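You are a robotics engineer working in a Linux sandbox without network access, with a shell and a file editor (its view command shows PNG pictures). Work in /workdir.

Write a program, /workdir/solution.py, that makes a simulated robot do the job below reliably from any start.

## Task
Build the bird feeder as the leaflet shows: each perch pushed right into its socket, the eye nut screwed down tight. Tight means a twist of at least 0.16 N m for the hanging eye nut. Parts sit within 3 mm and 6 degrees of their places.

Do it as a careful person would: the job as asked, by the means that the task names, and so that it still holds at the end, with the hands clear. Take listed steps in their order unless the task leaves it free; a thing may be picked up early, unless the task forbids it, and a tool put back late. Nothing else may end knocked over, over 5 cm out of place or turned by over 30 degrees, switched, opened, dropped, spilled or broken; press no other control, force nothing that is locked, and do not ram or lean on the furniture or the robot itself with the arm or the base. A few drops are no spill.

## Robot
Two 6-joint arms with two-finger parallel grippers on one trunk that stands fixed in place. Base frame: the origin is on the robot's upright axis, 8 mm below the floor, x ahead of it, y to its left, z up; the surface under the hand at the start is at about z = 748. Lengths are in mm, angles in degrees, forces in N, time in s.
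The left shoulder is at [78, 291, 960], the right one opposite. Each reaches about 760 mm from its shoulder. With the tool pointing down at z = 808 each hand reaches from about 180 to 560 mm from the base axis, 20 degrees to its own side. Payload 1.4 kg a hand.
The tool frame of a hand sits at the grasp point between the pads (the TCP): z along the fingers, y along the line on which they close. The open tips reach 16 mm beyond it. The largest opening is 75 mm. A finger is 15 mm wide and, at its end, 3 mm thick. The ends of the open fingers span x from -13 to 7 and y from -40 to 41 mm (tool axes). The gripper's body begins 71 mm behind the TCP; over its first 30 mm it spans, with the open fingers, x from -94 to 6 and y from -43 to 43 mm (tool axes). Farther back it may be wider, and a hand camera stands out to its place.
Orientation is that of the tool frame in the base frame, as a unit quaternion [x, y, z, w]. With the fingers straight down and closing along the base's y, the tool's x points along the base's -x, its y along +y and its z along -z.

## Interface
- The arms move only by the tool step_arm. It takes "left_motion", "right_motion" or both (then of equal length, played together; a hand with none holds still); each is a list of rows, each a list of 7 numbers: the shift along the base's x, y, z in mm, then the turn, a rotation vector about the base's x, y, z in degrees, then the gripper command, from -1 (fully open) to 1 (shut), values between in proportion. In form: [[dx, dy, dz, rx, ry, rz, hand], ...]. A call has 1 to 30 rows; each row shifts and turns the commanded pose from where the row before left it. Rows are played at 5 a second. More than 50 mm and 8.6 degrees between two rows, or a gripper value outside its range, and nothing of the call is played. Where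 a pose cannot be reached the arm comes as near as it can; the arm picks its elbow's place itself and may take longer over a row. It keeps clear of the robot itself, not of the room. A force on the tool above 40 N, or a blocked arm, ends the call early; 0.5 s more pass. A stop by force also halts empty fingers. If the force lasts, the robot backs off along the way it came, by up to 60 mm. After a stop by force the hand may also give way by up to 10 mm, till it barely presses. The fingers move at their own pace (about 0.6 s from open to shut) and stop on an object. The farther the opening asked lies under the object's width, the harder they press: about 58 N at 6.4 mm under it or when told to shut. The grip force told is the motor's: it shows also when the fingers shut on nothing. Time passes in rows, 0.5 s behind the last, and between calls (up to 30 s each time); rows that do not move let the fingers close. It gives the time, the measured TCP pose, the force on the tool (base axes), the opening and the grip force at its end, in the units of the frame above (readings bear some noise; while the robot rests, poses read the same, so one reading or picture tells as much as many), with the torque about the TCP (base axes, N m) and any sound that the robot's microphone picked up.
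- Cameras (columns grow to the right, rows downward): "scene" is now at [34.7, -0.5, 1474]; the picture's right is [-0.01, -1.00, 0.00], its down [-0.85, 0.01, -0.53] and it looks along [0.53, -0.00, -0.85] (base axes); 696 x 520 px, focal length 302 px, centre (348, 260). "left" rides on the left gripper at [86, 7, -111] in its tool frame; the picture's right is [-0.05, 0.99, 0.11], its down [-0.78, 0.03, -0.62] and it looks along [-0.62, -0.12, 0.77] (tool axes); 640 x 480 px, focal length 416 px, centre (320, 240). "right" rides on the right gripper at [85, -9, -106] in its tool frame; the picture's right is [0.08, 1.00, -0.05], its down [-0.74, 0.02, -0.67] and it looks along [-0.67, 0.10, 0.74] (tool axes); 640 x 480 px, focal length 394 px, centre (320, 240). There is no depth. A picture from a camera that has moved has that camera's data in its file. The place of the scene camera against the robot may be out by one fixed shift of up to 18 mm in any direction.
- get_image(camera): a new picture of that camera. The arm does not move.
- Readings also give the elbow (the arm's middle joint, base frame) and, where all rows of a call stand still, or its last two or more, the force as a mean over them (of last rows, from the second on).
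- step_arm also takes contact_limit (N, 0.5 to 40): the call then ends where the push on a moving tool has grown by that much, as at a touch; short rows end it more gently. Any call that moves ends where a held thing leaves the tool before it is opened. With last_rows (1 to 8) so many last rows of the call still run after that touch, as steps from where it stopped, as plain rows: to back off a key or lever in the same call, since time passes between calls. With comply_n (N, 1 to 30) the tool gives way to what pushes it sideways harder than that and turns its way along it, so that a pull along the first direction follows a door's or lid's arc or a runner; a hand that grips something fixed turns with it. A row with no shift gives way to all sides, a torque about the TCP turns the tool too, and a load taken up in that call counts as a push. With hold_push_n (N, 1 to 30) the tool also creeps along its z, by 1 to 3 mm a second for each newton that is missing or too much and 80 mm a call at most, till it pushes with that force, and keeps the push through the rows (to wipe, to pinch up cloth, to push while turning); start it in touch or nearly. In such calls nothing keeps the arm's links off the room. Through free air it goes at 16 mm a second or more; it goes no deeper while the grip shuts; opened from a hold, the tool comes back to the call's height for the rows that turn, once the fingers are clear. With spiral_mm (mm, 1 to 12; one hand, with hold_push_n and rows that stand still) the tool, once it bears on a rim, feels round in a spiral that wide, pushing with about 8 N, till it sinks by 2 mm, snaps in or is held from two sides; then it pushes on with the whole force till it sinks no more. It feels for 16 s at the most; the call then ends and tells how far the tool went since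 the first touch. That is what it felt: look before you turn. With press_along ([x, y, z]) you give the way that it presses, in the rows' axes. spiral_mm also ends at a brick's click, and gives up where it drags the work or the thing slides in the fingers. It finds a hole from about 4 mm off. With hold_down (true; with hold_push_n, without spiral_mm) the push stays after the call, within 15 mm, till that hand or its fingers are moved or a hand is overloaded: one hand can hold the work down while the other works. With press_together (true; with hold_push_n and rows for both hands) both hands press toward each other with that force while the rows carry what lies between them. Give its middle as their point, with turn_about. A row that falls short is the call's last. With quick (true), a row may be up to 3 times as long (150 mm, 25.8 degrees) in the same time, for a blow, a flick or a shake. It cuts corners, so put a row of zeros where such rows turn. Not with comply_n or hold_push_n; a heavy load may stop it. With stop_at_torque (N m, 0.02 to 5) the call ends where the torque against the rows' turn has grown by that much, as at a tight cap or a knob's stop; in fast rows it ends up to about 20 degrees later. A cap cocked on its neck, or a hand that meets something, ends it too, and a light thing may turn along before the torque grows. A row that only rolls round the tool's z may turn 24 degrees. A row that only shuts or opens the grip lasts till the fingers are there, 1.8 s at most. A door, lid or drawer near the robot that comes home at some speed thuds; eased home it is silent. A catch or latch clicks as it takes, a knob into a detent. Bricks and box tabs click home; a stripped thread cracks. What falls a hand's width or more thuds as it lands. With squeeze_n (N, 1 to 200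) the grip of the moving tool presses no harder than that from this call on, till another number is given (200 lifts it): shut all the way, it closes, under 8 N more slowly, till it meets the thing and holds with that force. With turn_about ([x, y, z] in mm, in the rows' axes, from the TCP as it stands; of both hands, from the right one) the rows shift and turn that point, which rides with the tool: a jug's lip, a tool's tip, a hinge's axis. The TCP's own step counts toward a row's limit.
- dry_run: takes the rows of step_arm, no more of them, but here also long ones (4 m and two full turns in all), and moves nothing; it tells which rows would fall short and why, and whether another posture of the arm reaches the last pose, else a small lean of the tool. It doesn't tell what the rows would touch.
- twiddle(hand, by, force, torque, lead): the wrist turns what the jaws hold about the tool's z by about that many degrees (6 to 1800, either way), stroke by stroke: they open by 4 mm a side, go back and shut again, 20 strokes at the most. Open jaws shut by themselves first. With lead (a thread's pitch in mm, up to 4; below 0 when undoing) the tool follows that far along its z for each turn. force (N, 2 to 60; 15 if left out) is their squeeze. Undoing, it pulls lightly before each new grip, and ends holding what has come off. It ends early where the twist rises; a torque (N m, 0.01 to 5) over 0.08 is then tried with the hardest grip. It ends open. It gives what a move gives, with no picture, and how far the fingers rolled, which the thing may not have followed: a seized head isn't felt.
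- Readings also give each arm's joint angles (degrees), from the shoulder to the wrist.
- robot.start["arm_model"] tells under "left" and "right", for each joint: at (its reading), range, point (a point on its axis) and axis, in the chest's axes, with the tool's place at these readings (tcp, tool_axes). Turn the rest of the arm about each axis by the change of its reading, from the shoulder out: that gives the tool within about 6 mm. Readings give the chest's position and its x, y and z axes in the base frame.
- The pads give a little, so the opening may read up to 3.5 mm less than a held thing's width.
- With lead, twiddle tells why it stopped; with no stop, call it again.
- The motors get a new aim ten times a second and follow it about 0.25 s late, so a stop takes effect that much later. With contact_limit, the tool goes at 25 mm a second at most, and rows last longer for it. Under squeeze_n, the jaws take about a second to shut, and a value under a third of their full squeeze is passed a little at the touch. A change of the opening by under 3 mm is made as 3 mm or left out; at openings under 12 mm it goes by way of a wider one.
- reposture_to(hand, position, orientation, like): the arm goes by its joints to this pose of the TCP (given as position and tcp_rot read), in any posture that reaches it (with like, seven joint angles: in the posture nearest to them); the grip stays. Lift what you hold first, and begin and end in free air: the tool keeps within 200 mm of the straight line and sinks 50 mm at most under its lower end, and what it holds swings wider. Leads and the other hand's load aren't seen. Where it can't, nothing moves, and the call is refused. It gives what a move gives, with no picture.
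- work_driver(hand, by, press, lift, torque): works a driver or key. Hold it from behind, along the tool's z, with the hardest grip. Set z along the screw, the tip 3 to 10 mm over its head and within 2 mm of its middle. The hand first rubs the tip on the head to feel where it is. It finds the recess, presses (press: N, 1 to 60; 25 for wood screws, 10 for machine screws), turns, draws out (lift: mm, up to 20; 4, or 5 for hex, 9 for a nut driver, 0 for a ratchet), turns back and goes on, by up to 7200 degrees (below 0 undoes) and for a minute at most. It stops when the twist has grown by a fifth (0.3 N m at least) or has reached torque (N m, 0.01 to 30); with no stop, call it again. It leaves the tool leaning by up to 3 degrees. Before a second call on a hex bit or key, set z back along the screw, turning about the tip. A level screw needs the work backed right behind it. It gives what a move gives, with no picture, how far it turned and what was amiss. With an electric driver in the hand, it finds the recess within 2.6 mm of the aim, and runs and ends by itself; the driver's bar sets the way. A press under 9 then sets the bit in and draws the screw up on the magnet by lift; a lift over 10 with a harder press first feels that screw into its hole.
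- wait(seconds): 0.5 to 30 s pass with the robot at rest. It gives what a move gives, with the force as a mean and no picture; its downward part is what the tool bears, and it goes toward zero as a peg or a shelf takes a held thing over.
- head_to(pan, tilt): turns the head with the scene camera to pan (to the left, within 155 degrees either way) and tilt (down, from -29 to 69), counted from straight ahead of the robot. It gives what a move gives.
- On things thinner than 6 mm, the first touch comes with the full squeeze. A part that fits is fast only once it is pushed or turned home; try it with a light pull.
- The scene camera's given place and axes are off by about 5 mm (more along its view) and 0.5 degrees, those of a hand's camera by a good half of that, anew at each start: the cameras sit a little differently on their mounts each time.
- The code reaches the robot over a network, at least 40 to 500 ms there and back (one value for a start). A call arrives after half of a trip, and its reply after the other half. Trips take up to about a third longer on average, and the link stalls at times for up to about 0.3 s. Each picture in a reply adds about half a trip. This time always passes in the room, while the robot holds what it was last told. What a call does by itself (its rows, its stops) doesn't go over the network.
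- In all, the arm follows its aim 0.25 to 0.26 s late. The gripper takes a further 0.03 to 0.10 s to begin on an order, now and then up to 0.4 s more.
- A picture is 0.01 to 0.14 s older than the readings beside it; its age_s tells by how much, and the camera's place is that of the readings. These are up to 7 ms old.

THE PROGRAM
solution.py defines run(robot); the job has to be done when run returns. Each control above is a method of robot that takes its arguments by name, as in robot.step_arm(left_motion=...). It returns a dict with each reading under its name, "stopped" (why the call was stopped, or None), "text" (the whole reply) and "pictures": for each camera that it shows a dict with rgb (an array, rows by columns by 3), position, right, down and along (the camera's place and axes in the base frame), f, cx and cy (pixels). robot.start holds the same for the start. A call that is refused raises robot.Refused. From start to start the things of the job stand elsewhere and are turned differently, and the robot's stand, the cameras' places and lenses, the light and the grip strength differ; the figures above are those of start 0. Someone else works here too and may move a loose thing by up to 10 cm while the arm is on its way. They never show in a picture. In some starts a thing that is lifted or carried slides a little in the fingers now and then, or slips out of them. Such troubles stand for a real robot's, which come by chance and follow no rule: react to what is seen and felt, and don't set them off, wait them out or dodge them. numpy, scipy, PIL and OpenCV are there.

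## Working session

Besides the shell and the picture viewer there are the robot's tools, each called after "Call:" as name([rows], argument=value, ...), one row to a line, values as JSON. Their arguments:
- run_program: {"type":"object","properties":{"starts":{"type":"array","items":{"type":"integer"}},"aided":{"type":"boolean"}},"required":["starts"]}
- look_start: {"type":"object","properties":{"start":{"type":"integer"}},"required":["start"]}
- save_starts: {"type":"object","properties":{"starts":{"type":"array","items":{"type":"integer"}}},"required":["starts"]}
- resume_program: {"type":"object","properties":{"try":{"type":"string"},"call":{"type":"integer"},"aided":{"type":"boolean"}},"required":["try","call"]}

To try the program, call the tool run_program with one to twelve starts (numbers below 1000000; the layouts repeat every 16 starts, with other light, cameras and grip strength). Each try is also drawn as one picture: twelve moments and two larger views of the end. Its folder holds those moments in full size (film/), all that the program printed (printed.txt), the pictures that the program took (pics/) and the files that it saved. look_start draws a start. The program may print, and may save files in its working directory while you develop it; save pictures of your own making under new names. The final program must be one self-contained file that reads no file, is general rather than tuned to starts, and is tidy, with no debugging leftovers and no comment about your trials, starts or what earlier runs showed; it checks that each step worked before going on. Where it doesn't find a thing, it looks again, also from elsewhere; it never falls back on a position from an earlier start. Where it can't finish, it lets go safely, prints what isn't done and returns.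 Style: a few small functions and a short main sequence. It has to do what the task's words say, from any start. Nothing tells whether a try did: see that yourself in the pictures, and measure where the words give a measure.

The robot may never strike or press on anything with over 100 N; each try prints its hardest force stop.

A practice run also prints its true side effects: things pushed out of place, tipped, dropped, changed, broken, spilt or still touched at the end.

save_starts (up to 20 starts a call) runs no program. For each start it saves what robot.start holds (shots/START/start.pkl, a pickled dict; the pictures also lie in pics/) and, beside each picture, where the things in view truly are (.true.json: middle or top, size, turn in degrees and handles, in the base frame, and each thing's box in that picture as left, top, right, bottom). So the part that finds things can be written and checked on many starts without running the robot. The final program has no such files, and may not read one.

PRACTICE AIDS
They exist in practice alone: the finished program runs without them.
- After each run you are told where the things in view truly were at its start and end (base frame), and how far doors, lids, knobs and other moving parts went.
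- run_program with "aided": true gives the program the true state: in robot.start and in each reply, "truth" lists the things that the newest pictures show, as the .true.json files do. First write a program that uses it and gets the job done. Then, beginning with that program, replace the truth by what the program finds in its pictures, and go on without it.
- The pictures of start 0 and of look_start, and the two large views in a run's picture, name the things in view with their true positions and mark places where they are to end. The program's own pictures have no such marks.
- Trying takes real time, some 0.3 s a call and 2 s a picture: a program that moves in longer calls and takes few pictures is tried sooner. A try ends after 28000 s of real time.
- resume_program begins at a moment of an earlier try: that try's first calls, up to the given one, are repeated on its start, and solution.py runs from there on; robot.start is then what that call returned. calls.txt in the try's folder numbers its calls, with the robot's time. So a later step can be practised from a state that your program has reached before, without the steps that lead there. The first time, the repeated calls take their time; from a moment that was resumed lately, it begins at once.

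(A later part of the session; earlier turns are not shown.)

```bash
cd /workdir; cat src/e_vision.py src/f_world.py
```

```text
# ---------------------------------------------------------------- fitting parts to pictures

def sample(image, pixels):
    pixels = pixels.astype(np.float32)
    return cv2.remap(image, pixels[..., 0], pixels[..., 1], cv2.INTER_LINEAR, borderMode=cv2.BORDER_REPLICATE)


class View:
    """A picture, the camera that took it, and where the robot blocks the sight."""

    def __init__(self, world, picture, camera):
        self.world, self.camera, self.rgb = world, camera, picture["rgb"]
        self.focal, self.centre = picture["f"], np.array([picture["cx"], picture["cy"]]) - 0.5
        red, green, blue = cv2.split(cv2.GaussianBlur(self.rgb.astype(np.float32), (0, 0), 0.7))
        self.colour = np.dstack([0.6 * green, 1.5 * (green - red), green - blue])
        self.robot_depth = self.draw_robot()

    def project(self, local):
        return local[..., :2] / np.maximum(local[..., 2:], 1) * self.focal + self.centre

    def draw_robot(self):
        depth = np.full(self.rgb.shape[:2], np.inf, np.float32)
        eye, outlines = inv(self.camera.pose()), []
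        for arm in self.world.arms:
            pieces = arm.pieces(arm.joints, arm.opening)
            for hull, frame in pieces[:5] if arm.camera is self.camera else pieces:
                corners = apply(eye @ frame, hull.corners)
                if corners[:, 2].max() > 20:
                    outlines.append((corners[:, 2].min(), self.project(corners).clip(-3000, 3000)))
        for near, pixels in sorted(outlines, key=lambda outline: -outline[0]):
            cv2.fillConvexPoly(depth, cv2.convexHull(pixels.astype(np.int32)), float(near))
        return cv2.erode(depth, np.ones((9, 9), np.uint8))

    def edges(self, part):
        """The rows of the part's edges that should show in this picture."""
        camera, shape = self.camera.pose(), part.shape()
        eye = apply(inv(shape), origin(camera))
        step = np.clip(4 * norm(eye - CLOUDS[part.kind], axis=1).min() / self.focal, 1.2, 5)
        rows = np.vstack([solid.edges(eye, step) for solid in SHAPES[part.kind]])
        local = apply(inv(camera) @ shape, rows[:, :3])
        pixels = self.project(local)
        keep = (local[:, 2] > 40) & (pixels > 4).all(1) & (pixels < np.array(self.rgb.shape[1::-1]) - 5).all(1)
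        if not (part.kind == "perch" and part.parent is self.camera.parent):
            keep[keep] = self.robot_depth[tuple(pixels[keep, ::-1].astype(int).T)] > local[keep, 2]
        for other in self.world.parts:
            if keep.any() and (other.kind != "tube" or other is part):
                back = inv(other.shape())
                for solid in SHAPES[other.kind]:
                    keep[keep] = ~solid.hides(apply(back @ shape, rows[keep, :3]), apply(back, origin(camera)))
        return rows[keep]

    def outline(self, part, rows):
        """Pixels, outward normals and pixel motion (per shift, turn and growth of the part) of edge rows."""
        shape = inv(self.camera.pose()) @ part.shape()
        local, scale = apply(shape, rows[:, :3]), self.world.scale
        optics = np.concatenate([np.tile(np.eye(2), (len(rows), 1, 1)), -(local[:, :2] / local[:, 2:])[..., None]], 2)
        moves = optics * self.focal / local[:, 2, None, None] @ shape[:3, :3]
        tangents, outward = (np.einsum("nij,nj->ni", moves, rows[:, k:k + 3]) for k in (3, 6))
        normals = unit(tangents[:, ::-1] * (1, -1))
        normals *= np.where((normals * outward).sum(1, keepdims=True) < 0, -1, 1)
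        motion = [moves / scale, np.cross(rows[:, None, :3], moves) * RAD, moves @ rows[:, :3, None] / scale]
        return self.project(local), normals, np.concatenate(motion, 2)

    def profiles(self, pixels, normals, reach):
        """Edge strength along each normal, at half-pixel steps from -reach to reach."""
        steps = np.arange(-reach - 0.5, reach + 0.6, 0.5)
        line = pixels[:, None] + steps[:, None] * normals[:, None]
        sideways = normals[:, None, ::-1] * (1, -1)
        colours = np.mean([sample(self.colour, line + offset * sideways) for offset in (-1.5, 0, 1.5)], 0)
        brightness = cv2.blur(colours[..., 0], (17, 1)) / 0.6 + 15
        return norm(colours[:, 2:] - colours[:, :-2], axis=2) / brightness[:, 1:-1]

    def match(self, pixels, normals, reach):
        """The offset to the best edge near each pixel, and the trust in it."""
        strength = self.profiles(pixels, normals, reach + 1)
        steps = np.arange(-reach - 0.5, reach + 0.6, 0.5)
        before, middle, after = strength[:, :-2], strength[:, 1:-1], strength[:, 2:]
        peaks = ((middle >= before) & (middle > after)) * middle
        best = np.arange(len(pixels)), (np.minimum(peaks, 0.12) * np.exp(-(steps / reach) ** 2)).argmax(1)
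        bend = np.minimum(before - 2 * middle + after, -1e-9)[best]
        offsets = steps[best[1]] + np.clip(0.25 * (before - after)[best] / bend, -0.5, 0.5)
        return offsets, np.clip(peaks[best] / 0.04 - 0.4, 0, 1)

    def contrast(self, pixels, normals, width):
        """How evenly the inside of each outline differs in colour from its outside."""
        free = np.isinf(self.robot_depth).astype(np.float32)[..., None]
        tones = np.log(self.rgb.astype(np.float32) + 12)
        tones = np.dstack([tones - 0.7 * tones.mean(2, keepdims=True), free]) * free
        size = int(width) * 2 + 1
        blurred = cv2.blur(tones, (size, size))
        inner, outer = (sample(blurred, pixels + side * width * normals) for side in (-1, 1))
        steps = inner[..., :3] * outer[..., 3:] - outer[..., :3] * inner[..., 3:]
        return norm((steps / (norm(steps, axis=-1, keepdims=True) + 0.2)).mean(1), axis=-1)


def relative_jacobian(view, part):
    """How shift, turn and growth of a part against a camera depend on the belief."""
    motion = inv(adjoint(part.pose())) @ (part.jacobian() - view.camera.jacobian())
    return np.vstack([motion, np.eye(motion.shape[1])[view.world.growth]])


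def search(view, part, rows, jacobian):
    """Tries poses all over the part's uncertainty and moves the mean to the one that fits best."""
    belief, rng = view.world.belief, view.world.rng
    values, vectors = np.linalg.eigh(jacobian @ belief.cov @ jacobian.T)
    root = vectors * np.sqrt(np.maximum(values, 0))
    pixels, normals, motion = view.outline(part, rows[::len(rows) // 150 + 1])
    motion = motion @ root
    across = np.einsum("ni,nij->nj", normals, motion)
    stiffness, axes = np.linalg.eigh(across.T @ across / len(across))
    spread = np.sqrt(np.maximum(stiffness, 1e-9))
    best, blur = np.zeros(7), 1.3 * spread.max()
    while blur > 0.8:
        steps = (rng.normal(size=(900, 7)) * np.minimum(1.3, blur / spread)) @ axes.T
        tries = best + np.vstack([np.zeros(7), steps])
        if blur > 9 and part.kind != "perch" and np.ptp(pixels, axis=0).min() > 25:
            rim = rows[::len(rows) // 150 + 1, 9] > 0
            shifted = pixels[rim] + np.einsum("nij,kj->kni", motion[rim], tries)
            scores = view.contrast(shifted, normals[rim], blur / 4)
        else:
            reach = int(3 * blur + 2)
            strength = np.minimum(view.profiles(pixels + motion @ best, normals, reach), 0.1) * 10
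            strength = cv2.GaussianBlur(strength.astype(np.float32), (0, 1), max(blur / 3, 0.8))
            columns = np.rint(2 * ((tries - best) @ across.T + reach)).astype(int).clip(0, 4 * reach)
            scores = strength[np.arange(len(pixels)), columns].mean(1)
        best = tries[(scores * (1 - 0.006 * (tries ** 2).sum(1))).argmax()]
        blur /= 2
    belief.mean = belief.mean + belief.cov @ jacobian.T @ np.linalg.pinv(root, 1e-5).T @ best


def refine(view, part, rows, jacobian, prior):
    """Pulls the part's edges onto the picture's. Gives the information gained and the share that fits."""
    belief = view.world.belief
    for reach in (3, 2, 2, 2):
        pixels, normals, motion = view.outline(part, rows)
        offsets, trust = view.match(pixels, normals, reach)
        weights = trust / (1 + (offsets / (0.3 * reach)) ** 2)
        weights *= 6 * min(1, 25 / (weights.sum() + 1e-9))
        slopes = np.c_[np.einsum("ni,nij->nj", normals, motion), rows[:, 9]]
        information, pull = slopes.T @ (slopes * weights[:, None]), slopes.T @ (weights * offsets)
        swelling = information[:7, 7] / (information[7, 7] + 10)
        information, pull = information[:7, :7] - np.outer(swelling, information[7, :7]), pull[:7] - swelling * pull[7]
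        belief.mean = prior + belief.gain(jacobian, information) @ (pull + information @ jacobian @ (belief.mean - prior))
    return information, np.average((abs(offsets) < 1) * trust, weights=(1 + 2 * rows[:, 9]) * (0.5 + trust))


def fit(view, part):
    """Updates the belief from one part in one picture. None: out of sight; False: not where expected."""
    belief, prior = view.world.belief, view.world.belief.mean
    rows = view.edges(part)
    if rows[:, 9].sum() < 20:
        return None
    jacobian = relative_jacobian(view, part)
    search(view, part, rows, jacobian)
    rows = view.edges(part)
    if rows[:, 9].sum() >= 20:
        information, share = refine(view, part, rows, jacobian, prior)
        step = jacobian @ (belief.mean - prior)
        surprise = step @ np.linalg.pinv(jacobian @ belief.cov @ jacobian.T, 1e-10) @ step
        trace(view, part, rows, share, surprise)
        if share > 0.5 and surprise < 40:
            belief.tighten(jacobian, information)
            return True
    belief.mean = prior
    return False


# ---------------------------------------------------------------- the robot in its room

KIT = ["base", "roof", "ring", "ring", "lid", "cone", "tube", "tube", "nut"] + ["perch"] * 4


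class World:
    """The robot's controls together with all that is known about the room."""

    def __init__(self, robot):
        self.robot, self.belief, self.rng = robot, Belief(), np.random.default_rng(0)
        self.growth = self.belief.add([0.04])[0]
        self.table = Frame(self.belief, None, slide(Z, 745), (0, 0, 7, 0, 0, 0))
        self.arms = [Arm(self.belief, name, robot.start) for name in ("left", "right")]
        self.head = Frame(self.belief, None, camera_pose(robot.start["pictures"]["scene"]), (10, 10, 12, 0.6, 0.6, 0.6))
        self.parts, self.stack, self.missing = [], [], [Part(self, kind, np.eye(4), np.zeros(6)) for kind in KIT]
        self.fixtures, self.area, self.line = PLATFORM, None, 90

    @property
    def scale(self):
        return 1 + self.belief.mean[self.growth]

    @property
    def level(self):
        return origin(self.table.pose())[2]

    def other(self, arm):
        return self.arms[arm is self.arms[0]]

    def loose(self, *kinds):
        """The parts, of any kind or of these, that lie on the table."""
        return [part for part in self.parts
                if part.parent is self.table and part not in self.stack and part.kind in (kinds or SHAPES)]

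    def lose(self, part):
        self.parts.remove(part)
        self.missing.append(part)

    def call(self, control, **arguments):
        reply = getattr(self.robot, control)(**arguments)
        for arm in self.arms:
            arm.follow(arm.reading(reply))
            arm.opening, arm.posture = max(reply[arm.name + "_grip_width"], 0), reply[arm.name + "_joint angles"]
        return reply

    def view(self, arm=None):
        """A new picture from a hand's camera, or from the head's."""
        name = arm.name if arm else "scene"
        picture = self.robot.get_image(camera=name)["pictures"][name]
        if arm:
            arm.follow(camera_pose(picture) @ inv(arm.camera_mount))
        else:
            self.head.nominal = camera_pose(picture)
        return View(self, picture, arm.camera if arm else self.head)


def look(world, arm, parts=None):
    """Fits the parts, by default all, to a new picture and tells for each whether it was found."""
    view = world.view(arm)
    return {part: fit(view, part) for part in (world.parts if parts is None else parts)}
```

```bash
cd /workdir; cat src/g_motion.py
```

```text
# ---------------------------------------------------------------- moving

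def obstacles(world, arm, ignore=()):
    """Points on everything that an arm has to keep clear of."""
    other = world.other(arm)
    clouds = [part.cloud() for part in world.parts if part is not arm.load and part not in ignore]
    if other not in ignore:
        clouds += [apply(frame, hull.cloud) for hull, frame in other.pieces(other.joints, other.opening)]
    return np.vstack(clouds + [world.fixtures])


def clearance(world, arm, joints, points, opening=None, loaded=True):
    """The least distance of an arm from the points and the table, for each row of joint angles."""
    pieces = arm.pieces(joints, arm.opening if opening is None else opening)
    if arm.load and loaded:
        pieces.append((LOADS[arm.load.kind], pieces[4][1] @ arm.load.local()))
    gaps = [np.minimum(hull.distance(frames, points), apply(frames, hull.corners)[..., 2].min(1) - world.level)
            for hull, frames in pieces]
    return np.min(gaps, 0)


def joint_line(start, goal, step=2.5):
    return np.linspace(start, goal, int(abs((goal - start) * (1, 1, 1, 0.6, 0.5, 0.4)).max() / step) + 2)


def find_path(world, arm, goal, margin=25):
    """Joint waypoints to the goal that keep a margin, as far as both ends allow it."""
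    points, ends = obstacles(world, arm), np.array([arm.joints, goal])
    tight = np.minimum(clearance(world, arm, ends, points) - 3, margin)

    def free(start, end):
        line = joint_line(start, end)
        needed = np.minimum((tight + 0.8 * abs(line[:, None] - ends).max(2)).min(1), margin)
        return (clearance(world, arm, line, points) >= needed).all()

    if free(*ends):
        return [arm.joints, goal]
    trees = [[[end]] for end in ends]
    for attempt in range(400):
        near, far = trees[attempt % 2], trees[1 - attempt % 2]
        route = near[world.rng.integers(len(near))] if attempt > 20 else near[0]
        lean = np.array([0, -12, 0, 0, 0, 0]) + 0.2 * (far[0][0] - route[-1])
        via = np.clip(route[-1] + lean + world.rng.normal(size=6) * (10, 12, 15, 15, 12, 12), *JOINT_LIMITS)
        if free(route[-1], via):
            near.append(route + [via])
            for rest in sorted(far, key=lambda rest: norm(rest[-1] - via))[:2]:
                if free(via, rest[-1]):
                    path = near[-1] + rest[::-1]
                    for i in range(len(path) - 2, 0, -1):
                        if free(path[i - 1], path[i + 1]):
                            del path[i]
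                    return path[::-1] if attempt % 2 else path
    return None


def play(world, commands, forces={}, **options):
    """Plays rows of joint commands, for one arm or for both, while their forces go over to the given ones."""
    rows = []
    for arm, joints in commands.items():
        ramp = np.linspace(arm.force, forces.get(arm, arm.force), len(joints) + 1)[1:]
        aims = link_frames(arm.mount, np.clip(joints + yielding(joints, ramp), *JOINT_LIMITS))[-1]
        steps = difference(aims, np.concatenate([[arm.aim], aims[:-1]]))
        rows.append(np.c_[steps, np.full(len(steps), 1 - 2 * arm.grip / WIDE_OPEN)])
        arm.aim, arm.command, arm.force = aims[-1], joints[-1], ramp[-1]
    rows = np.array(rows)
    splits = np.maximum(norm(rows[..., :3], axis=2) / 49, norm(rows[..., 3:6], axis=2) / 8.5).max(0).astype(int) + 1
    rows[..., :6] /= splits[:, None]
    rows = np.repeat(rows, splits, 1)
    for first in range(0, rows.shape[1], 30):
        motions = {arm.name + "_motion": own[first:first + 30].tolist() for arm, own in zip(commands, rows)}
        reply = world.call("step_arm", **motions, **options)
        if reply["stopped"] or "out of reach" in reply["text"]:
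            note("STOPPED", reply["text"])
            for arm in commands:
                arm.aim, arm.command, arm.force = arm.reading(reply), arm.joints, np.zeros(3)
                arm.lag.fade(arm.lag.local, 2 * Lag.LOCAL, 0)
            raise Trouble(f"a move ended early ({reply['stopped'] or 'out of reach'})")
    return reply


def take_aim(world, arm):
    """Makes the arm's aim known again, as after a stop: it is set to where the arm is."""
    arm.aim, arm.command = link_frames(arm.mount, arm.joints)[-1], arm.joints
    with suppress(world.robot.Refused):
        world.call("reposture_to", hand=arm.name, position=origin(arm.aim).tolist(), like=arm.posture,
                   orientation=Rotation.from_matrix(arm.aim[:3, :3]).as_quat().tolist())


def bear(world, forces, rows=5):
    """Lets arms that touch something push on it with these forces."""
    play(world, {arm: np.tile(arm.command, (rows, 1)) for arm in forces}, forces)


def set_jaws(world, arm, opening, **options):
    arm.grip = opening
    play(world, {arm: np.tile(arm.command, (2, 1))}, **options)


def paced(arm, line, pace, turn):
    """Thins a dense line of joint angles out to rows of at most that shift and turn, which start and end gently."""
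    tools = link_frames(arm.mount, line)[-1]
    steps = difference(tools[1:], tools[:-1])
    progress = np.r_[0, np.cumsum(np.maximum(norm(steps[:, :3], axis=1) / pace, norm(steps[:, 3:], axis=1) / turn))]
    count = int(progress[-1] + 2)
    speeds = np.minimum(np.minimum(np.arange(count), np.arange(count)[::-1]) + 1, 2)
    where = np.cumsum(speeds) / speeds.sum() * progress[-1]
    return np.transpose([np.interp(where, progress, angles) for angles in line.T])


def follow(world, arm, legs, noise):
    """Leads the joints along legs of rows, ahead of them by their lag. With a noise above 0, the lag is learnt anew."""
    starts = [arm.joints] + [leg[-1] for leg in legs]
    sides = [np.clip((leg[-1] - start) / 0.15, -1, 1) for leg, start in zip(legs, starts)]
    reply = play(world, {arm: np.vstack([leg + arm.lag.predict(leg, side) for leg, side in zip(legs, sides)])})
    if noise:
        slid = abs(starts[-1] - starts[-2]) > 0.3
        arm.lag.learn(arm.joints, sides[-1], arm.command - arm.joints, np.where(slid, noise, 50))
    return reply


def travel(world, arm, goal, polite=True):
    """Goes through free air to these joint angles. If polite, an idle arm that is in the way is parked first."""
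    path = find_path(world, arm, goal)
    if not path and polite and world.other(arm).grip:
        hover(world, world.other(arm), polite=False)
        path = find_path(world, arm, goal)
    if not path:
        raise Trouble(f"there is no free way for the {arm.name} arm")
    follow(world, arm, [paced(arm, joint_line(start, end), 40, 8) for start, end in zip(path, path[1:])], 2)


def glide(world, arm, *tools, pace=12, free=True):
    """Goes straight through true tool poses, at one pace (mm a row) or at one for each. free: nothing is touched."""
    start, joints, legs = arm.pose(), arm.joints, []
    for tool, step in zip(tools, np.broadcast_to(pace, len(tools))):
        way = difference(tool, start)
        shares = np.linspace(0, 1, int(norm(way * (1, 1, 1, 3, 3, 3)) / 30) + 2)[1:, None]
        line = np.vstack([joints, arm.solve(nudged(np.array([start] * len(shares)), shares * way))[0]])
        rows = paced(arm, line, step, 6)
        legs += np.array_split(rows, min(len(shares), len(rows)))
        start, joints = tool, line[-1]
    return follow(world, arm, legs, free)


def settle(world, arm, tool, pace=6):
    """Glides to a tool pose and corrects what that has left over."""
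    for step in (pace, 2, 2):
        if step == pace or norm(origin(tool) - origin(arm.pose())) > 1.8:
            glide(world, arm, tool, pace=step)
            note("settle", difference(tool, arm.pose()))


def jog(world, arm, step, rows=2, free=True):
    """Turns some joints by a small step, while the others stay stuck by their friction."""
    step = step + (arm.slack + BACKLASH * np.sign(step)) * (step != 0)
    follow(world, arm, [arm.joints + np.outer(np.arange(1, rows + 1) / rows, step)], free)


def hover(world, arm, outward=95, radius=220, polite=True):
    """Takes a hand above everything on the table; by default off to its side, where it hides nothing."""
    heading = outward if arm.name == "left" else -outward
    tool = arm.mount @ spin(Z, heading) @ pose((radius, 0, 105)) @ aimed(0, 20)
    travel(world, arm, joint_angles(arm.mount, tool)[0], polite)


SIGHT = 24


def viewpoints(world, arm, target, distances, elevations, points, margin=25):
    """Free joint angles from which the hand's camera sees the target, with their headings and elevations."""
    heading, distance, elevation = grid(np.arange(-130, 131, 10), distances, elevations)
    sight = spin(Y, -SIGHT)[:3, 2]
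    tools = pose(target) @ aimed(heading, 90 - SIGHT - elevation) @ slide(sight, -distance) @ pose(-origin(arm.camera_mount))
    joints, room = arm.solve(tools)
    keep = room > 5
    if keep.any():
        keep[keep] = clearance(world, arm, joints[keep], points, WIDE_OPEN) > margin
    return joints[keep], heading[keep], distance[keep], elevation[keep]


def body_cloud(arm, tools):
    """Points on the arm for each of the tool poses."""
    pieces = arm.pieces(arm.solve(np.array(tools))[0], WIDE_OPEN)
    return thinned(np.vstack([apply(frames, hull.cloud).reshape(-1, 3) for hull, frames in pieces]), 20)


def ease(world, arm, stages, points, opening, loaded=False):
    """How roomy each candidate is through all its stages (tool poses): above zero it can be done."""
    joints, room = zip(*(arm.solve(tools) for tools in stages))
    score = np.minimum(np.min(room, 0) - 3, 12)
    for stage in joints:
        good = score > 0
        if good.any():
            score[good] = np.minimum(score[good], clearance(world, arm, stage[good], points, opening, loaded))
    return score + 0.02 * np.minimum(np.min(room, 0), 40) * (score > 0)


def in_sight(eyes, target, points):
    """Which of the eyes see the target past all the points."""
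    ranges = np.arange(45, 185, 5)
    gaps = cKDTree(points).query(target + unit(eyes - target)[:, None] * ranges[:, None], distance_upper_bound=20)[0]
    return (gaps > 3 + 0.08 * ranges).all(1)


def stand_by(world, arm, target, bearing, keep_out=np.zeros((0, 3))):
    """Takes an arm to where its camera sees the target across the bearing, and clear of the keep_out points."""
    points = np.vstack([obstacles(world, arm), keep_out])
    joints, heading, distance, elevation = viewpoints(world, arm, target, (190, 240, 300, 390), (5, 20, 35, 55), points)
    if len(joints):
        eyes = origin(arm.links(joints)[-1] @ arm.camera_mount)
        across = norm(np.cross(unit(eyes - target), spin(Z, bearing)[:3, 0]), axis=1)
        clear = in_sight(eyes, target, np.vstack([obstacles(world, arm, [world.other(arm)]), keep_out]))
        scores = across ** 2 / distance * (1 - abs(elevation - 15) / 80) * (0.1 + clear)
        for i in np.argsort(-scores)[:3]:
            if find_path(world, arm, joints[i]):
                note("stand by", heading[i], distance[i], elevation[i], scores[i] * 200)
                return travel(world, arm, joints[i])
    hover(world, arm)


def make_way(world, arm, keep_out):
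    """Parks an arm if it is near the keep_out points."""
    if min(hull.distance(frames, keep_out) for hull, frames in arm.pieces(arm.joints[None], arm.opening)) < 40:
        hover(world, arm)
```

```bash
cd /workdir; cat src/h_handling.py src/i_stack.py
```

```text
# ---------------------------------------------------------------- taking and placing parts

# Height of the fingertips, how deep the fingers reach past the part's axis, its width, and the jaws' opening around it.
GRIPS = {"base": (35, 11, 6, 30), "cone": (20.5, 11, 15, 35), "ring": (32, 15, 58, 75), "tube": (28, 15, 58, 75),
         "lid": (13.5, 10, 18, 38), "roof": (23, 11, 23, 43), "nut": (3.5, 8, 20, 62), "perch": (0, 7, 8, 20)}
# How much higher a part that lies far out can be taken with the very fingertips.
HEADROOM = {"cone": 8, "ring": 8, "tube": 11, "lid": 3.5, "roof": 5}
# How far the fingers lean from the part's z axis while it is built in.
PITCHES = {kind: (46, 52, 55, 58, 61, 64) for kind in SHAPES} | {
    "base": (58, 61, 64), "nut": (60, 68, 76), "perch": (30, 40, 48)}
# The turns of a part that make no difference to its place.
TURNS = {kind: spin(Z, np.arange(0, 360, 10)) for kind in SHAPES} | {
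    "ring": spin(Z, (0, 180)), "perch": (spin(X, np.arange(0, 360, 15))[:, None] @ spin(Z, (0, 180))).reshape(-1, 4, 4)}
IN_HAND = np.array([2, 2, 2, 3, 3, 3])
NUDGE = np.array([1, 1, 0, 0, 0, 0])


def backed(tools, length):
    return tools @ slide(Z, -length)


def raised(tools, height):
    return slide(Z, height) @ tools


def carrying(arm, place):
    """The tool pose at which the arm's load is at this place."""
    return place @ inv(arm.load.local())


def crossing(heading, pitch, height, depth):
    """Tool poses whose fingers cross a part's z axis at this height and end so deep behind it."""
    return slide(Z, height) @ aimed(heading, pitch) @ slide(Z, depth - 16)


def upright_grips(heading, pitch, height, depth):
    """Like crossing, for the height of the fingers' lowest corner."""
    return crossing(heading, pitch, height + depth * np.cos(pitch * RAD) + 5.5 * np.sin(pitch * RAD), depth)


def building_grips(world, kind):
    """Tool poses in a part's frame: a row for each of its turns, a column for each style of grip."""
    height, depth = GRIPS[kind][0] * world.scale, GRIPS[kind][1]
    offset, pitch = grid({"ring": np.arange(-90, 90, 10), "perch": (-18, -12, -5)}.get(kind, [0]), PITCHES[kind])
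    if kind == "perch":
        return TURNS[kind][:, None] @ slide(X, offset) @ crossing(0, pitch, height, depth)
    return TURNS[kind][:, None] @ (crossing if kind == "nut" else upright_grips)(offset, pitch, height, depth)


def carrying_grips(world, kind, stretched):
    """Tool poses in the frame of a part that is only to be shifted; stretched ones are less sure but reach farther."""
    if kind == "nut":
        heading, pitch = grid((-15, 0, 15, 75, 105, 165, 180, 195, 255, 285) if stretched else (90, 270), (0, 20, 35, 45, 50))
        middle = slide(Y, (-22 + 14 * abs(np.sin(heading * RAD))) * world.scale)
        return inv(lying(world, kind)) @ middle @ upright_grips(heading, pitch, 1, 8)
    if kind == "perch":
        return crossing(*grid((0, 180), (0, 20, 40)), 0, 7)
    height, depth = (GRIPS[kind][0] + HEADROOM.get(kind, 0), 6) if stretched else GRIPS[kind][:2]
    return upright_grips(*grid(np.arange(0, 360, 10), (0, 20, 40, 52, 58, 63, 67)), height * world.scale, depth)


def lying(world, kind):
    """The pose of a part that rests on the table at its origin."""
    return pose((0, 0, 13.9 * world.scale), 106 * X) if kind == "nut" else slide(Z, 4 * world.scale * (kind == "perch"))


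def scenery(world, *ignore):
    """Points on everything but the arms and the ignored parts."""
    return np.vstack([part.cloud() for part in world.parts if part not in ignore] + [world.fixtures])


def taking_ease(world, arm, part, place, grips):
    tools = place @ grips
    return ease(world, arm, [tools, backed(tools, 70), raised(tools, 45)], scenery(world, part), GRIPS[part.kind][3])


def placing_poses(stages, grips):
    """The tool poses that take a part through its stages and then leave it."""
    return [stage @ grips for stage in stages] + [backed(stages[-1] @ grips, 70)]


def wanted_grips(world, arm, kind, stages, points):
    """The grips with which an arm can take a part through these stages, and how easily."""
    grips = building_grips(world, kind)
    worth = ease(world, arm, placing_poses(stages, grips.reshape(-1, 4, 4)), points, GRIPS[kind][3])
    worth = worth.reshape(len(grips), -1).max(0)
    return grips[:, worth > 0].reshape(-1, 4, 4), np.tile(worth[worth > 0], len(grips))


def best_turn(world, arm, stages, grip, points):
    """The turn of the load with which it goes through its stages most easily."""
    turns = TURNS[arm.load.kind]
    return turns[ease(world, arm, placing_poses(stages, turns @ grip), points, GRIPS[arm.load.kind][3]).argmax()]


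def best_grip(world, part, place, wanted):
    """Score, arm and grip for taking a part from a place. wanted gives each arm's grips and their worth."""
    best = 0, None, None
    for arm, (grips, worth) in wanted.items():
        if len(grips):
            if part.kind == "perch" and origin(place)[2] < world.level + 9:
                grips = backed(grips, 5.6 / np.maximum(-(place @ grips)[:, 2, 2], 0.6))
            taking = taking_ease(world, arm, part, place, grips)
            score = np.minimum(taking, worth) + 0.1 * (taking + worth) * (np.minimum(taking, worth) > 0)
            if score.max() > best[0]:
                best = score.max(), arm, grips[score.argmax()]
    return best


def free_places(world, part, count):
    """Some poses in which the part could lie on the table, well away from everything else."""
    spots = box(np.arange(240, 700, 10), np.arange(-500, 501, 10), [0])
    radius = np.ptp(CLOUDS[part.kind], axis=0).max() / 2
    gaps = cKDTree(scenery(world, part)[:, :2]).query(spots[:, :2])[0] - radius
    spots = spots[(gaps > 22) & (((spots + Z) @ world.area.T).max(1) < -radius / 2)]
    if not len(spots):
        return []
    yaws = np.outer(world.rng.uniform(0, 360, count), Z)
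    return world.table.pose() @ pose(world.rng.choice(spots, count), yaws) @ lying(world, part.kind)


def clasp(world, arm, part, grip, squeeze):
    """Shuts the jaws on a part; grip is the tool's pose in the part's frame."""
    width, arm.grip = GRIPS[part.kind][2:]
    travel(world, arm, arm.solve(backed(part.pose() @ grip, 70))[0])
    for back, parts in ((25, None), (0, [part])):
        if not look(world, arm, parts)[part] and part in world.loose():
            world.lose(part)
            glide(world, arm, backed(arm.pose(), 50 - 2 * back))
            raise Trouble(f"the {part.kind} is not where it was")
        (glide if back else settle)(world, arm, backed(part.pose() @ grip, back))
    if apply(part.pose() @ grip, FINGER[0].corners)[:, 2].min() < world.level + 2.5:
        bear(world, {arm: -2 * Z}, 2)
    set_jaws(world, arm, 0, squeeze_n=squeeze)
    arm.force = np.zeros(3)
    note("grip", part.kind, arm.opening, difference(part.pose() @ grip, arm.pose()))
    if arm.opening < width * world.scale - 4:
        let_go(world, arm, part.kind)
        part.loosen(5 * NUDGE)
        raise Trouble(f"the jaws missed the {part.kind}")


def let_go(world, arm, kind):
    if arm.force.any():
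        bear(world, {arm: 0})
    set_jaws(world, arm, GRIPS[kind][3])
    glide(world, arm, backed(arm.pose(), 70))


def grasp(world, arm, part, grip, lift=45):
    """Takes hold of a part and lifts it."""
    tool = part.pose() @ grip
    make_way(world, world.other(arm), body_cloud(arm, [tool, backed(tool, 70), raised(tool, 45)]))
    clasp(world, arm, part, grip, 50 if part.kind == "perch" else 25)
    part.put(arm, part.pose(), IN_HAND)
    arm.load = part
    if lift:
        glide(world, arm, raised(arm.pose(), lift))
    found = look(world, arm, [part])
    note("in hand", found[part], difference(part.pose(), arm.pose() @ part.nominal))


def release(world, arm, parent, place, spread):
    """Lets go of the load, which is then at about this place."""
    part, arm.load = arm.load, None
    part.put(parent, place, spread)
    let_go(world, arm, part.kind)


def set_down(world, arm, place):
    """Puts the load down at a place on the table."""
    make_way(world, world.other(arm), body_cloud(arm, [carrying(arm, place), backed(carrying(arm, place), 70)]))
    travel(world, arm, arm.solve(carrying(arm, raised(place, 45)))[0])
    look(world, arm)
    glide(world, arm, carrying(arm, raised(place, 10)), carrying(arm, raised(place, -2)), pace=(12, 3), free=False)
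    release(world, arm, world.table, place, arm.load.resting(3))
    look(world, arm)


def relay(world, part, rating):
    """Carries a part to the place on the table that rating likes best."""
    for stretched in (False, True):
        grips = carrying_grips(world, part.kind, stretched)
        scores = {arm: taking_ease(world, arm, part, part.pose(), grips) for arm in world.arms}
        if np.max(list(scores.values())) > 0:
            break
    takers = {arm: (grips[score > 0], score[score > 0]) for arm, score in scores.items()}
    plans = []
    for place in free_places(world, part, 150):
        score, arm, grip = best_grip(world, part, place, takers)
        if score > 0:
            plans.append((min(score + 5, rating(place)), arm, grip, place))
        if sum(plan[0] > 1 for plan in plans) > 8:
            break
    score, arm, grip, place = max(plans, key=lambda plan: plan[0], default=[0] * 4)
    if score <= 0:
        raise Trouble(f"there is no way to shift the {part.kind}")
    note("RELAY", part.kind, score, arm.name, origin(place), azimuth(place[:3, 0]), len(plans))
    grasp(world, arm, part, grip)
    set_down(world, arm, place)


def fetch(world, part, wanted):
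    """Gets a part into a hand by one of the wanted grips, by way of another place if need be."""
    for _ in range(3):
        score, arm, grip = best_grip(world, part, part.pose(), wanted)
        if score > 0:
            note("FETCH", part.kind, score, arm.name, azimuth((part.pose() @ grip)[:3, 2]), np.arccos(-grip[2, 2]) / RAD)
            grasp(world, arm, part, grip)
            return arm, grip
        relay(world, part, lambda place: best_grip(world, part, place, wanted)[0])
    raise Trouble(f"the {part.kind} cannot be taken the right way")


def watch(world, arm, parts):
    """Looks at the work with each hand that bears no force."""
    arm.load.loosen(IN_HAND / 5)
    for eye in (arm, world.other(arm)):
        if not eye.force.any():
            look(world, eye, parts + [arm.load])


def line_up(world, arm, place, lead, way, tolerance, parts):
    """Brings the load's lead point along way to where it is at place(), and 3 mm farther.

    Slowly moving joints stick and jump. So only the wrist corrects, and one joint alone makes the last stretch."""
    fresh = False
    for attempt in range(24):
        point = apply(arm.load.pose(), lead)
        speeds, miss = levers(arm.links(arm.joints), point) * RAD, apply(place(), lead) - point
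        joint = abs(unit(speeds[:3]) @ way).argmax()
        course, gap = speeds[joint] / (speeds[joint] @ way), miss @ way
        aside = np.eye(3) - np.outer(course, way)
        twist = norm(difference(place(), arm.load.pose())[3:])
        note("line up", joint, "gap", gap, aside @ miss, twist, fresh)
        if norm(aside @ miss) > 5 or not 2.5 < gap < 11 or twist > 3:
            glide(world, arm, carrying(arm, slide(course, -7) @ place()), pace=6)
            fresh = False
        elif norm(aside @ miss) > tolerance * (1 + attempt / 24):
            step = np.linalg.lstsq(np.vstack([aside @ speeds[3:].T, 0.4 * np.eye(3)]), np.r_[aside @ miss, 0, 0, 0])[0]
            moving = abs(step) >= min(0.15, abs(step).max())
            jog(world, arm, np.r_[0, 0, 0, moving * np.sign(step) * np.maximum(abs(step), 0.2)])
            fresh = False
        elif fresh:
            return jog(world, arm, np.eye(6)[joint] * (gap + 3) / (speeds[joint] @ way), 3, free=False)
        else:
            watch(world, arm, parts)
            fresh = True
    raise Trouble(f"the {arm.load.kind} could not be lined up")


# ---------------------------------------------------------------- the stack on the rod

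# The height of each part's foot in the stack; for the nut, where its thread begins.
SEATS = (0, 3.9, 4.7, 55.9, 99.3, 150.5, 192.8, 199.3, ROD_TOP - 8)
# Where the narrow bores begin over the foot, and how deep the wide parts reach into each other.
BORES, SPIGOT = {"cone": 0, "lid": 0, "roof": 19.9, "nut": 0}, 6.5


def on_rod(world, height):
    return pose(origin(world.stack[0].pose()) + height * world.scale * Z, world.line * Z)


def rod_stages(world, kind, seat):
    """A part's poses on its way from over the rod down to its seat."""
    return [on_rod(world, height) for height in np.linspace(ROD_TOP + 28 - BORES.get(kind, 0), seat, 4)]


def attend(world, arm, target, tools):
    """Goes to the first of the tool poses and lets the other arm watch the target from the side."""
    keep_out = body_cloud(arm, tools)
    make_way(world, world.other(arm), keep_out)
    travel(world, arm, arm.solve(tools[0])[0])
    stand_by(world, world.other(arm), target, azimuth(target - origin(tools[-1] @ arm.camera_mount)), keep_out)


def enter(world, arm, turn, height, lead, depth, tolerance):
    """Lowers the load by depth from the height at which it has to meet the rod or the stack within the tolerance."""
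    base, bias = world.stack[0], np.zeros(3)
    for attempt in range(5):
        line_up(world, arm, lambda: pose(bias) @ on_rod(world, height) @ turn, lead * Z, -Z, tolerance, world.stack)
        glide(world, arm, raised(arm.pose(), 1 - depth), pace=3, free=False)
        base.loosen(NUDGE / 2)
        arm.load.loosen(IN_HAND / 3)
        watch(world, arm, world.stack)
        note("entered", origin(arm.load.pose()) - origin(on_rod(world, height)))
        if origin(on_rod(world, height))[2] - origin(arm.load.pose())[2] > 0.4 * depth:
            return
        bias = world.rng.normal(size=3) * (0.5, 0.5, 0)
        glide(world, arm, raised(arm.pose(), 8), pace=4)
    raise Trouble(f"the {arm.load.kind} does not go on")


def stack(world, kind):
    """Puts the next part over the rod and on its seat."""
    base, seat = world.stack[0], SEATS[len(world.stack)]
    end = seat + 4 if kind == "nut" else seat
    part = min(world.loose(kind), key=lambda part: norm(origin(part.pose()) - origin(base.pose())))
    stages = rod_stages(world, kind, end)
    arm, grip = fetch(world, part, {arm: wanted_grips(world, arm, kind, stages, scenery(world, part)) for arm in world.arms})
    turn = best_turn(world, arm, stages, grip, scenery(world, part))
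    focus = origin(on_rod(world, ROD_TOP - 10 if kind in BORES else seat + 15))
    attend(world, arm, focus, placing_poses(rod_stages(world, kind, end), turn @ inv(part.local())))
    watch(world, arm, world.stack)
    if kind in BORES:
        enter(world, arm, turn, ROD_TOP - BORES[kind], BORES[kind], min(10, ROD_TOP - end), 0.55)
    else:
        glide(world, arm, carrying(arm, on_rod(world, seat + 45) @ turn), pace=15)
        enter(world, arm, turn, seat + SPIGOT, 0, SPIGOT, 0.9)
    if kind != "nut":
        if kind in BORES:
            glide(world, arm, carrying(arm, on_rod(world, seat + 10) @ turn), pace=15, free=False)
        glide(world, arm, carrying(arm, on_rod(world, seat - 2) @ turn), pace=3, free=False)
        bear(world, {arm: -2 * Z}, 3)
        note("seat", difference(part.pose(), on_rod(world, seat) @ turn))
    release(world, arm, base, on_rod(world, seat) @ turn, (0.5, 0.5, 3, 2, 2, 3))
    base.loosen(NUDGE)
    for eye in world.arms:
        look(world, eye, world.stack + [part])
    error = difference(part.pose(), on_rod(world, seat) @ turn)
    note("PLACED", kind, error)
    if error[2] > 2 + end - seat or norm(error[3:5]) > 4:
        raise Trouble(f"the {kind} is not on its seat")
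    part.put(base, raised(on_rod(world, seat), error[2]) @ turn @ spin(Z, error[5]), (0.6, 0.6, 0.5, 0.2, 0.2, 2))
    world.stack.append(part)
```

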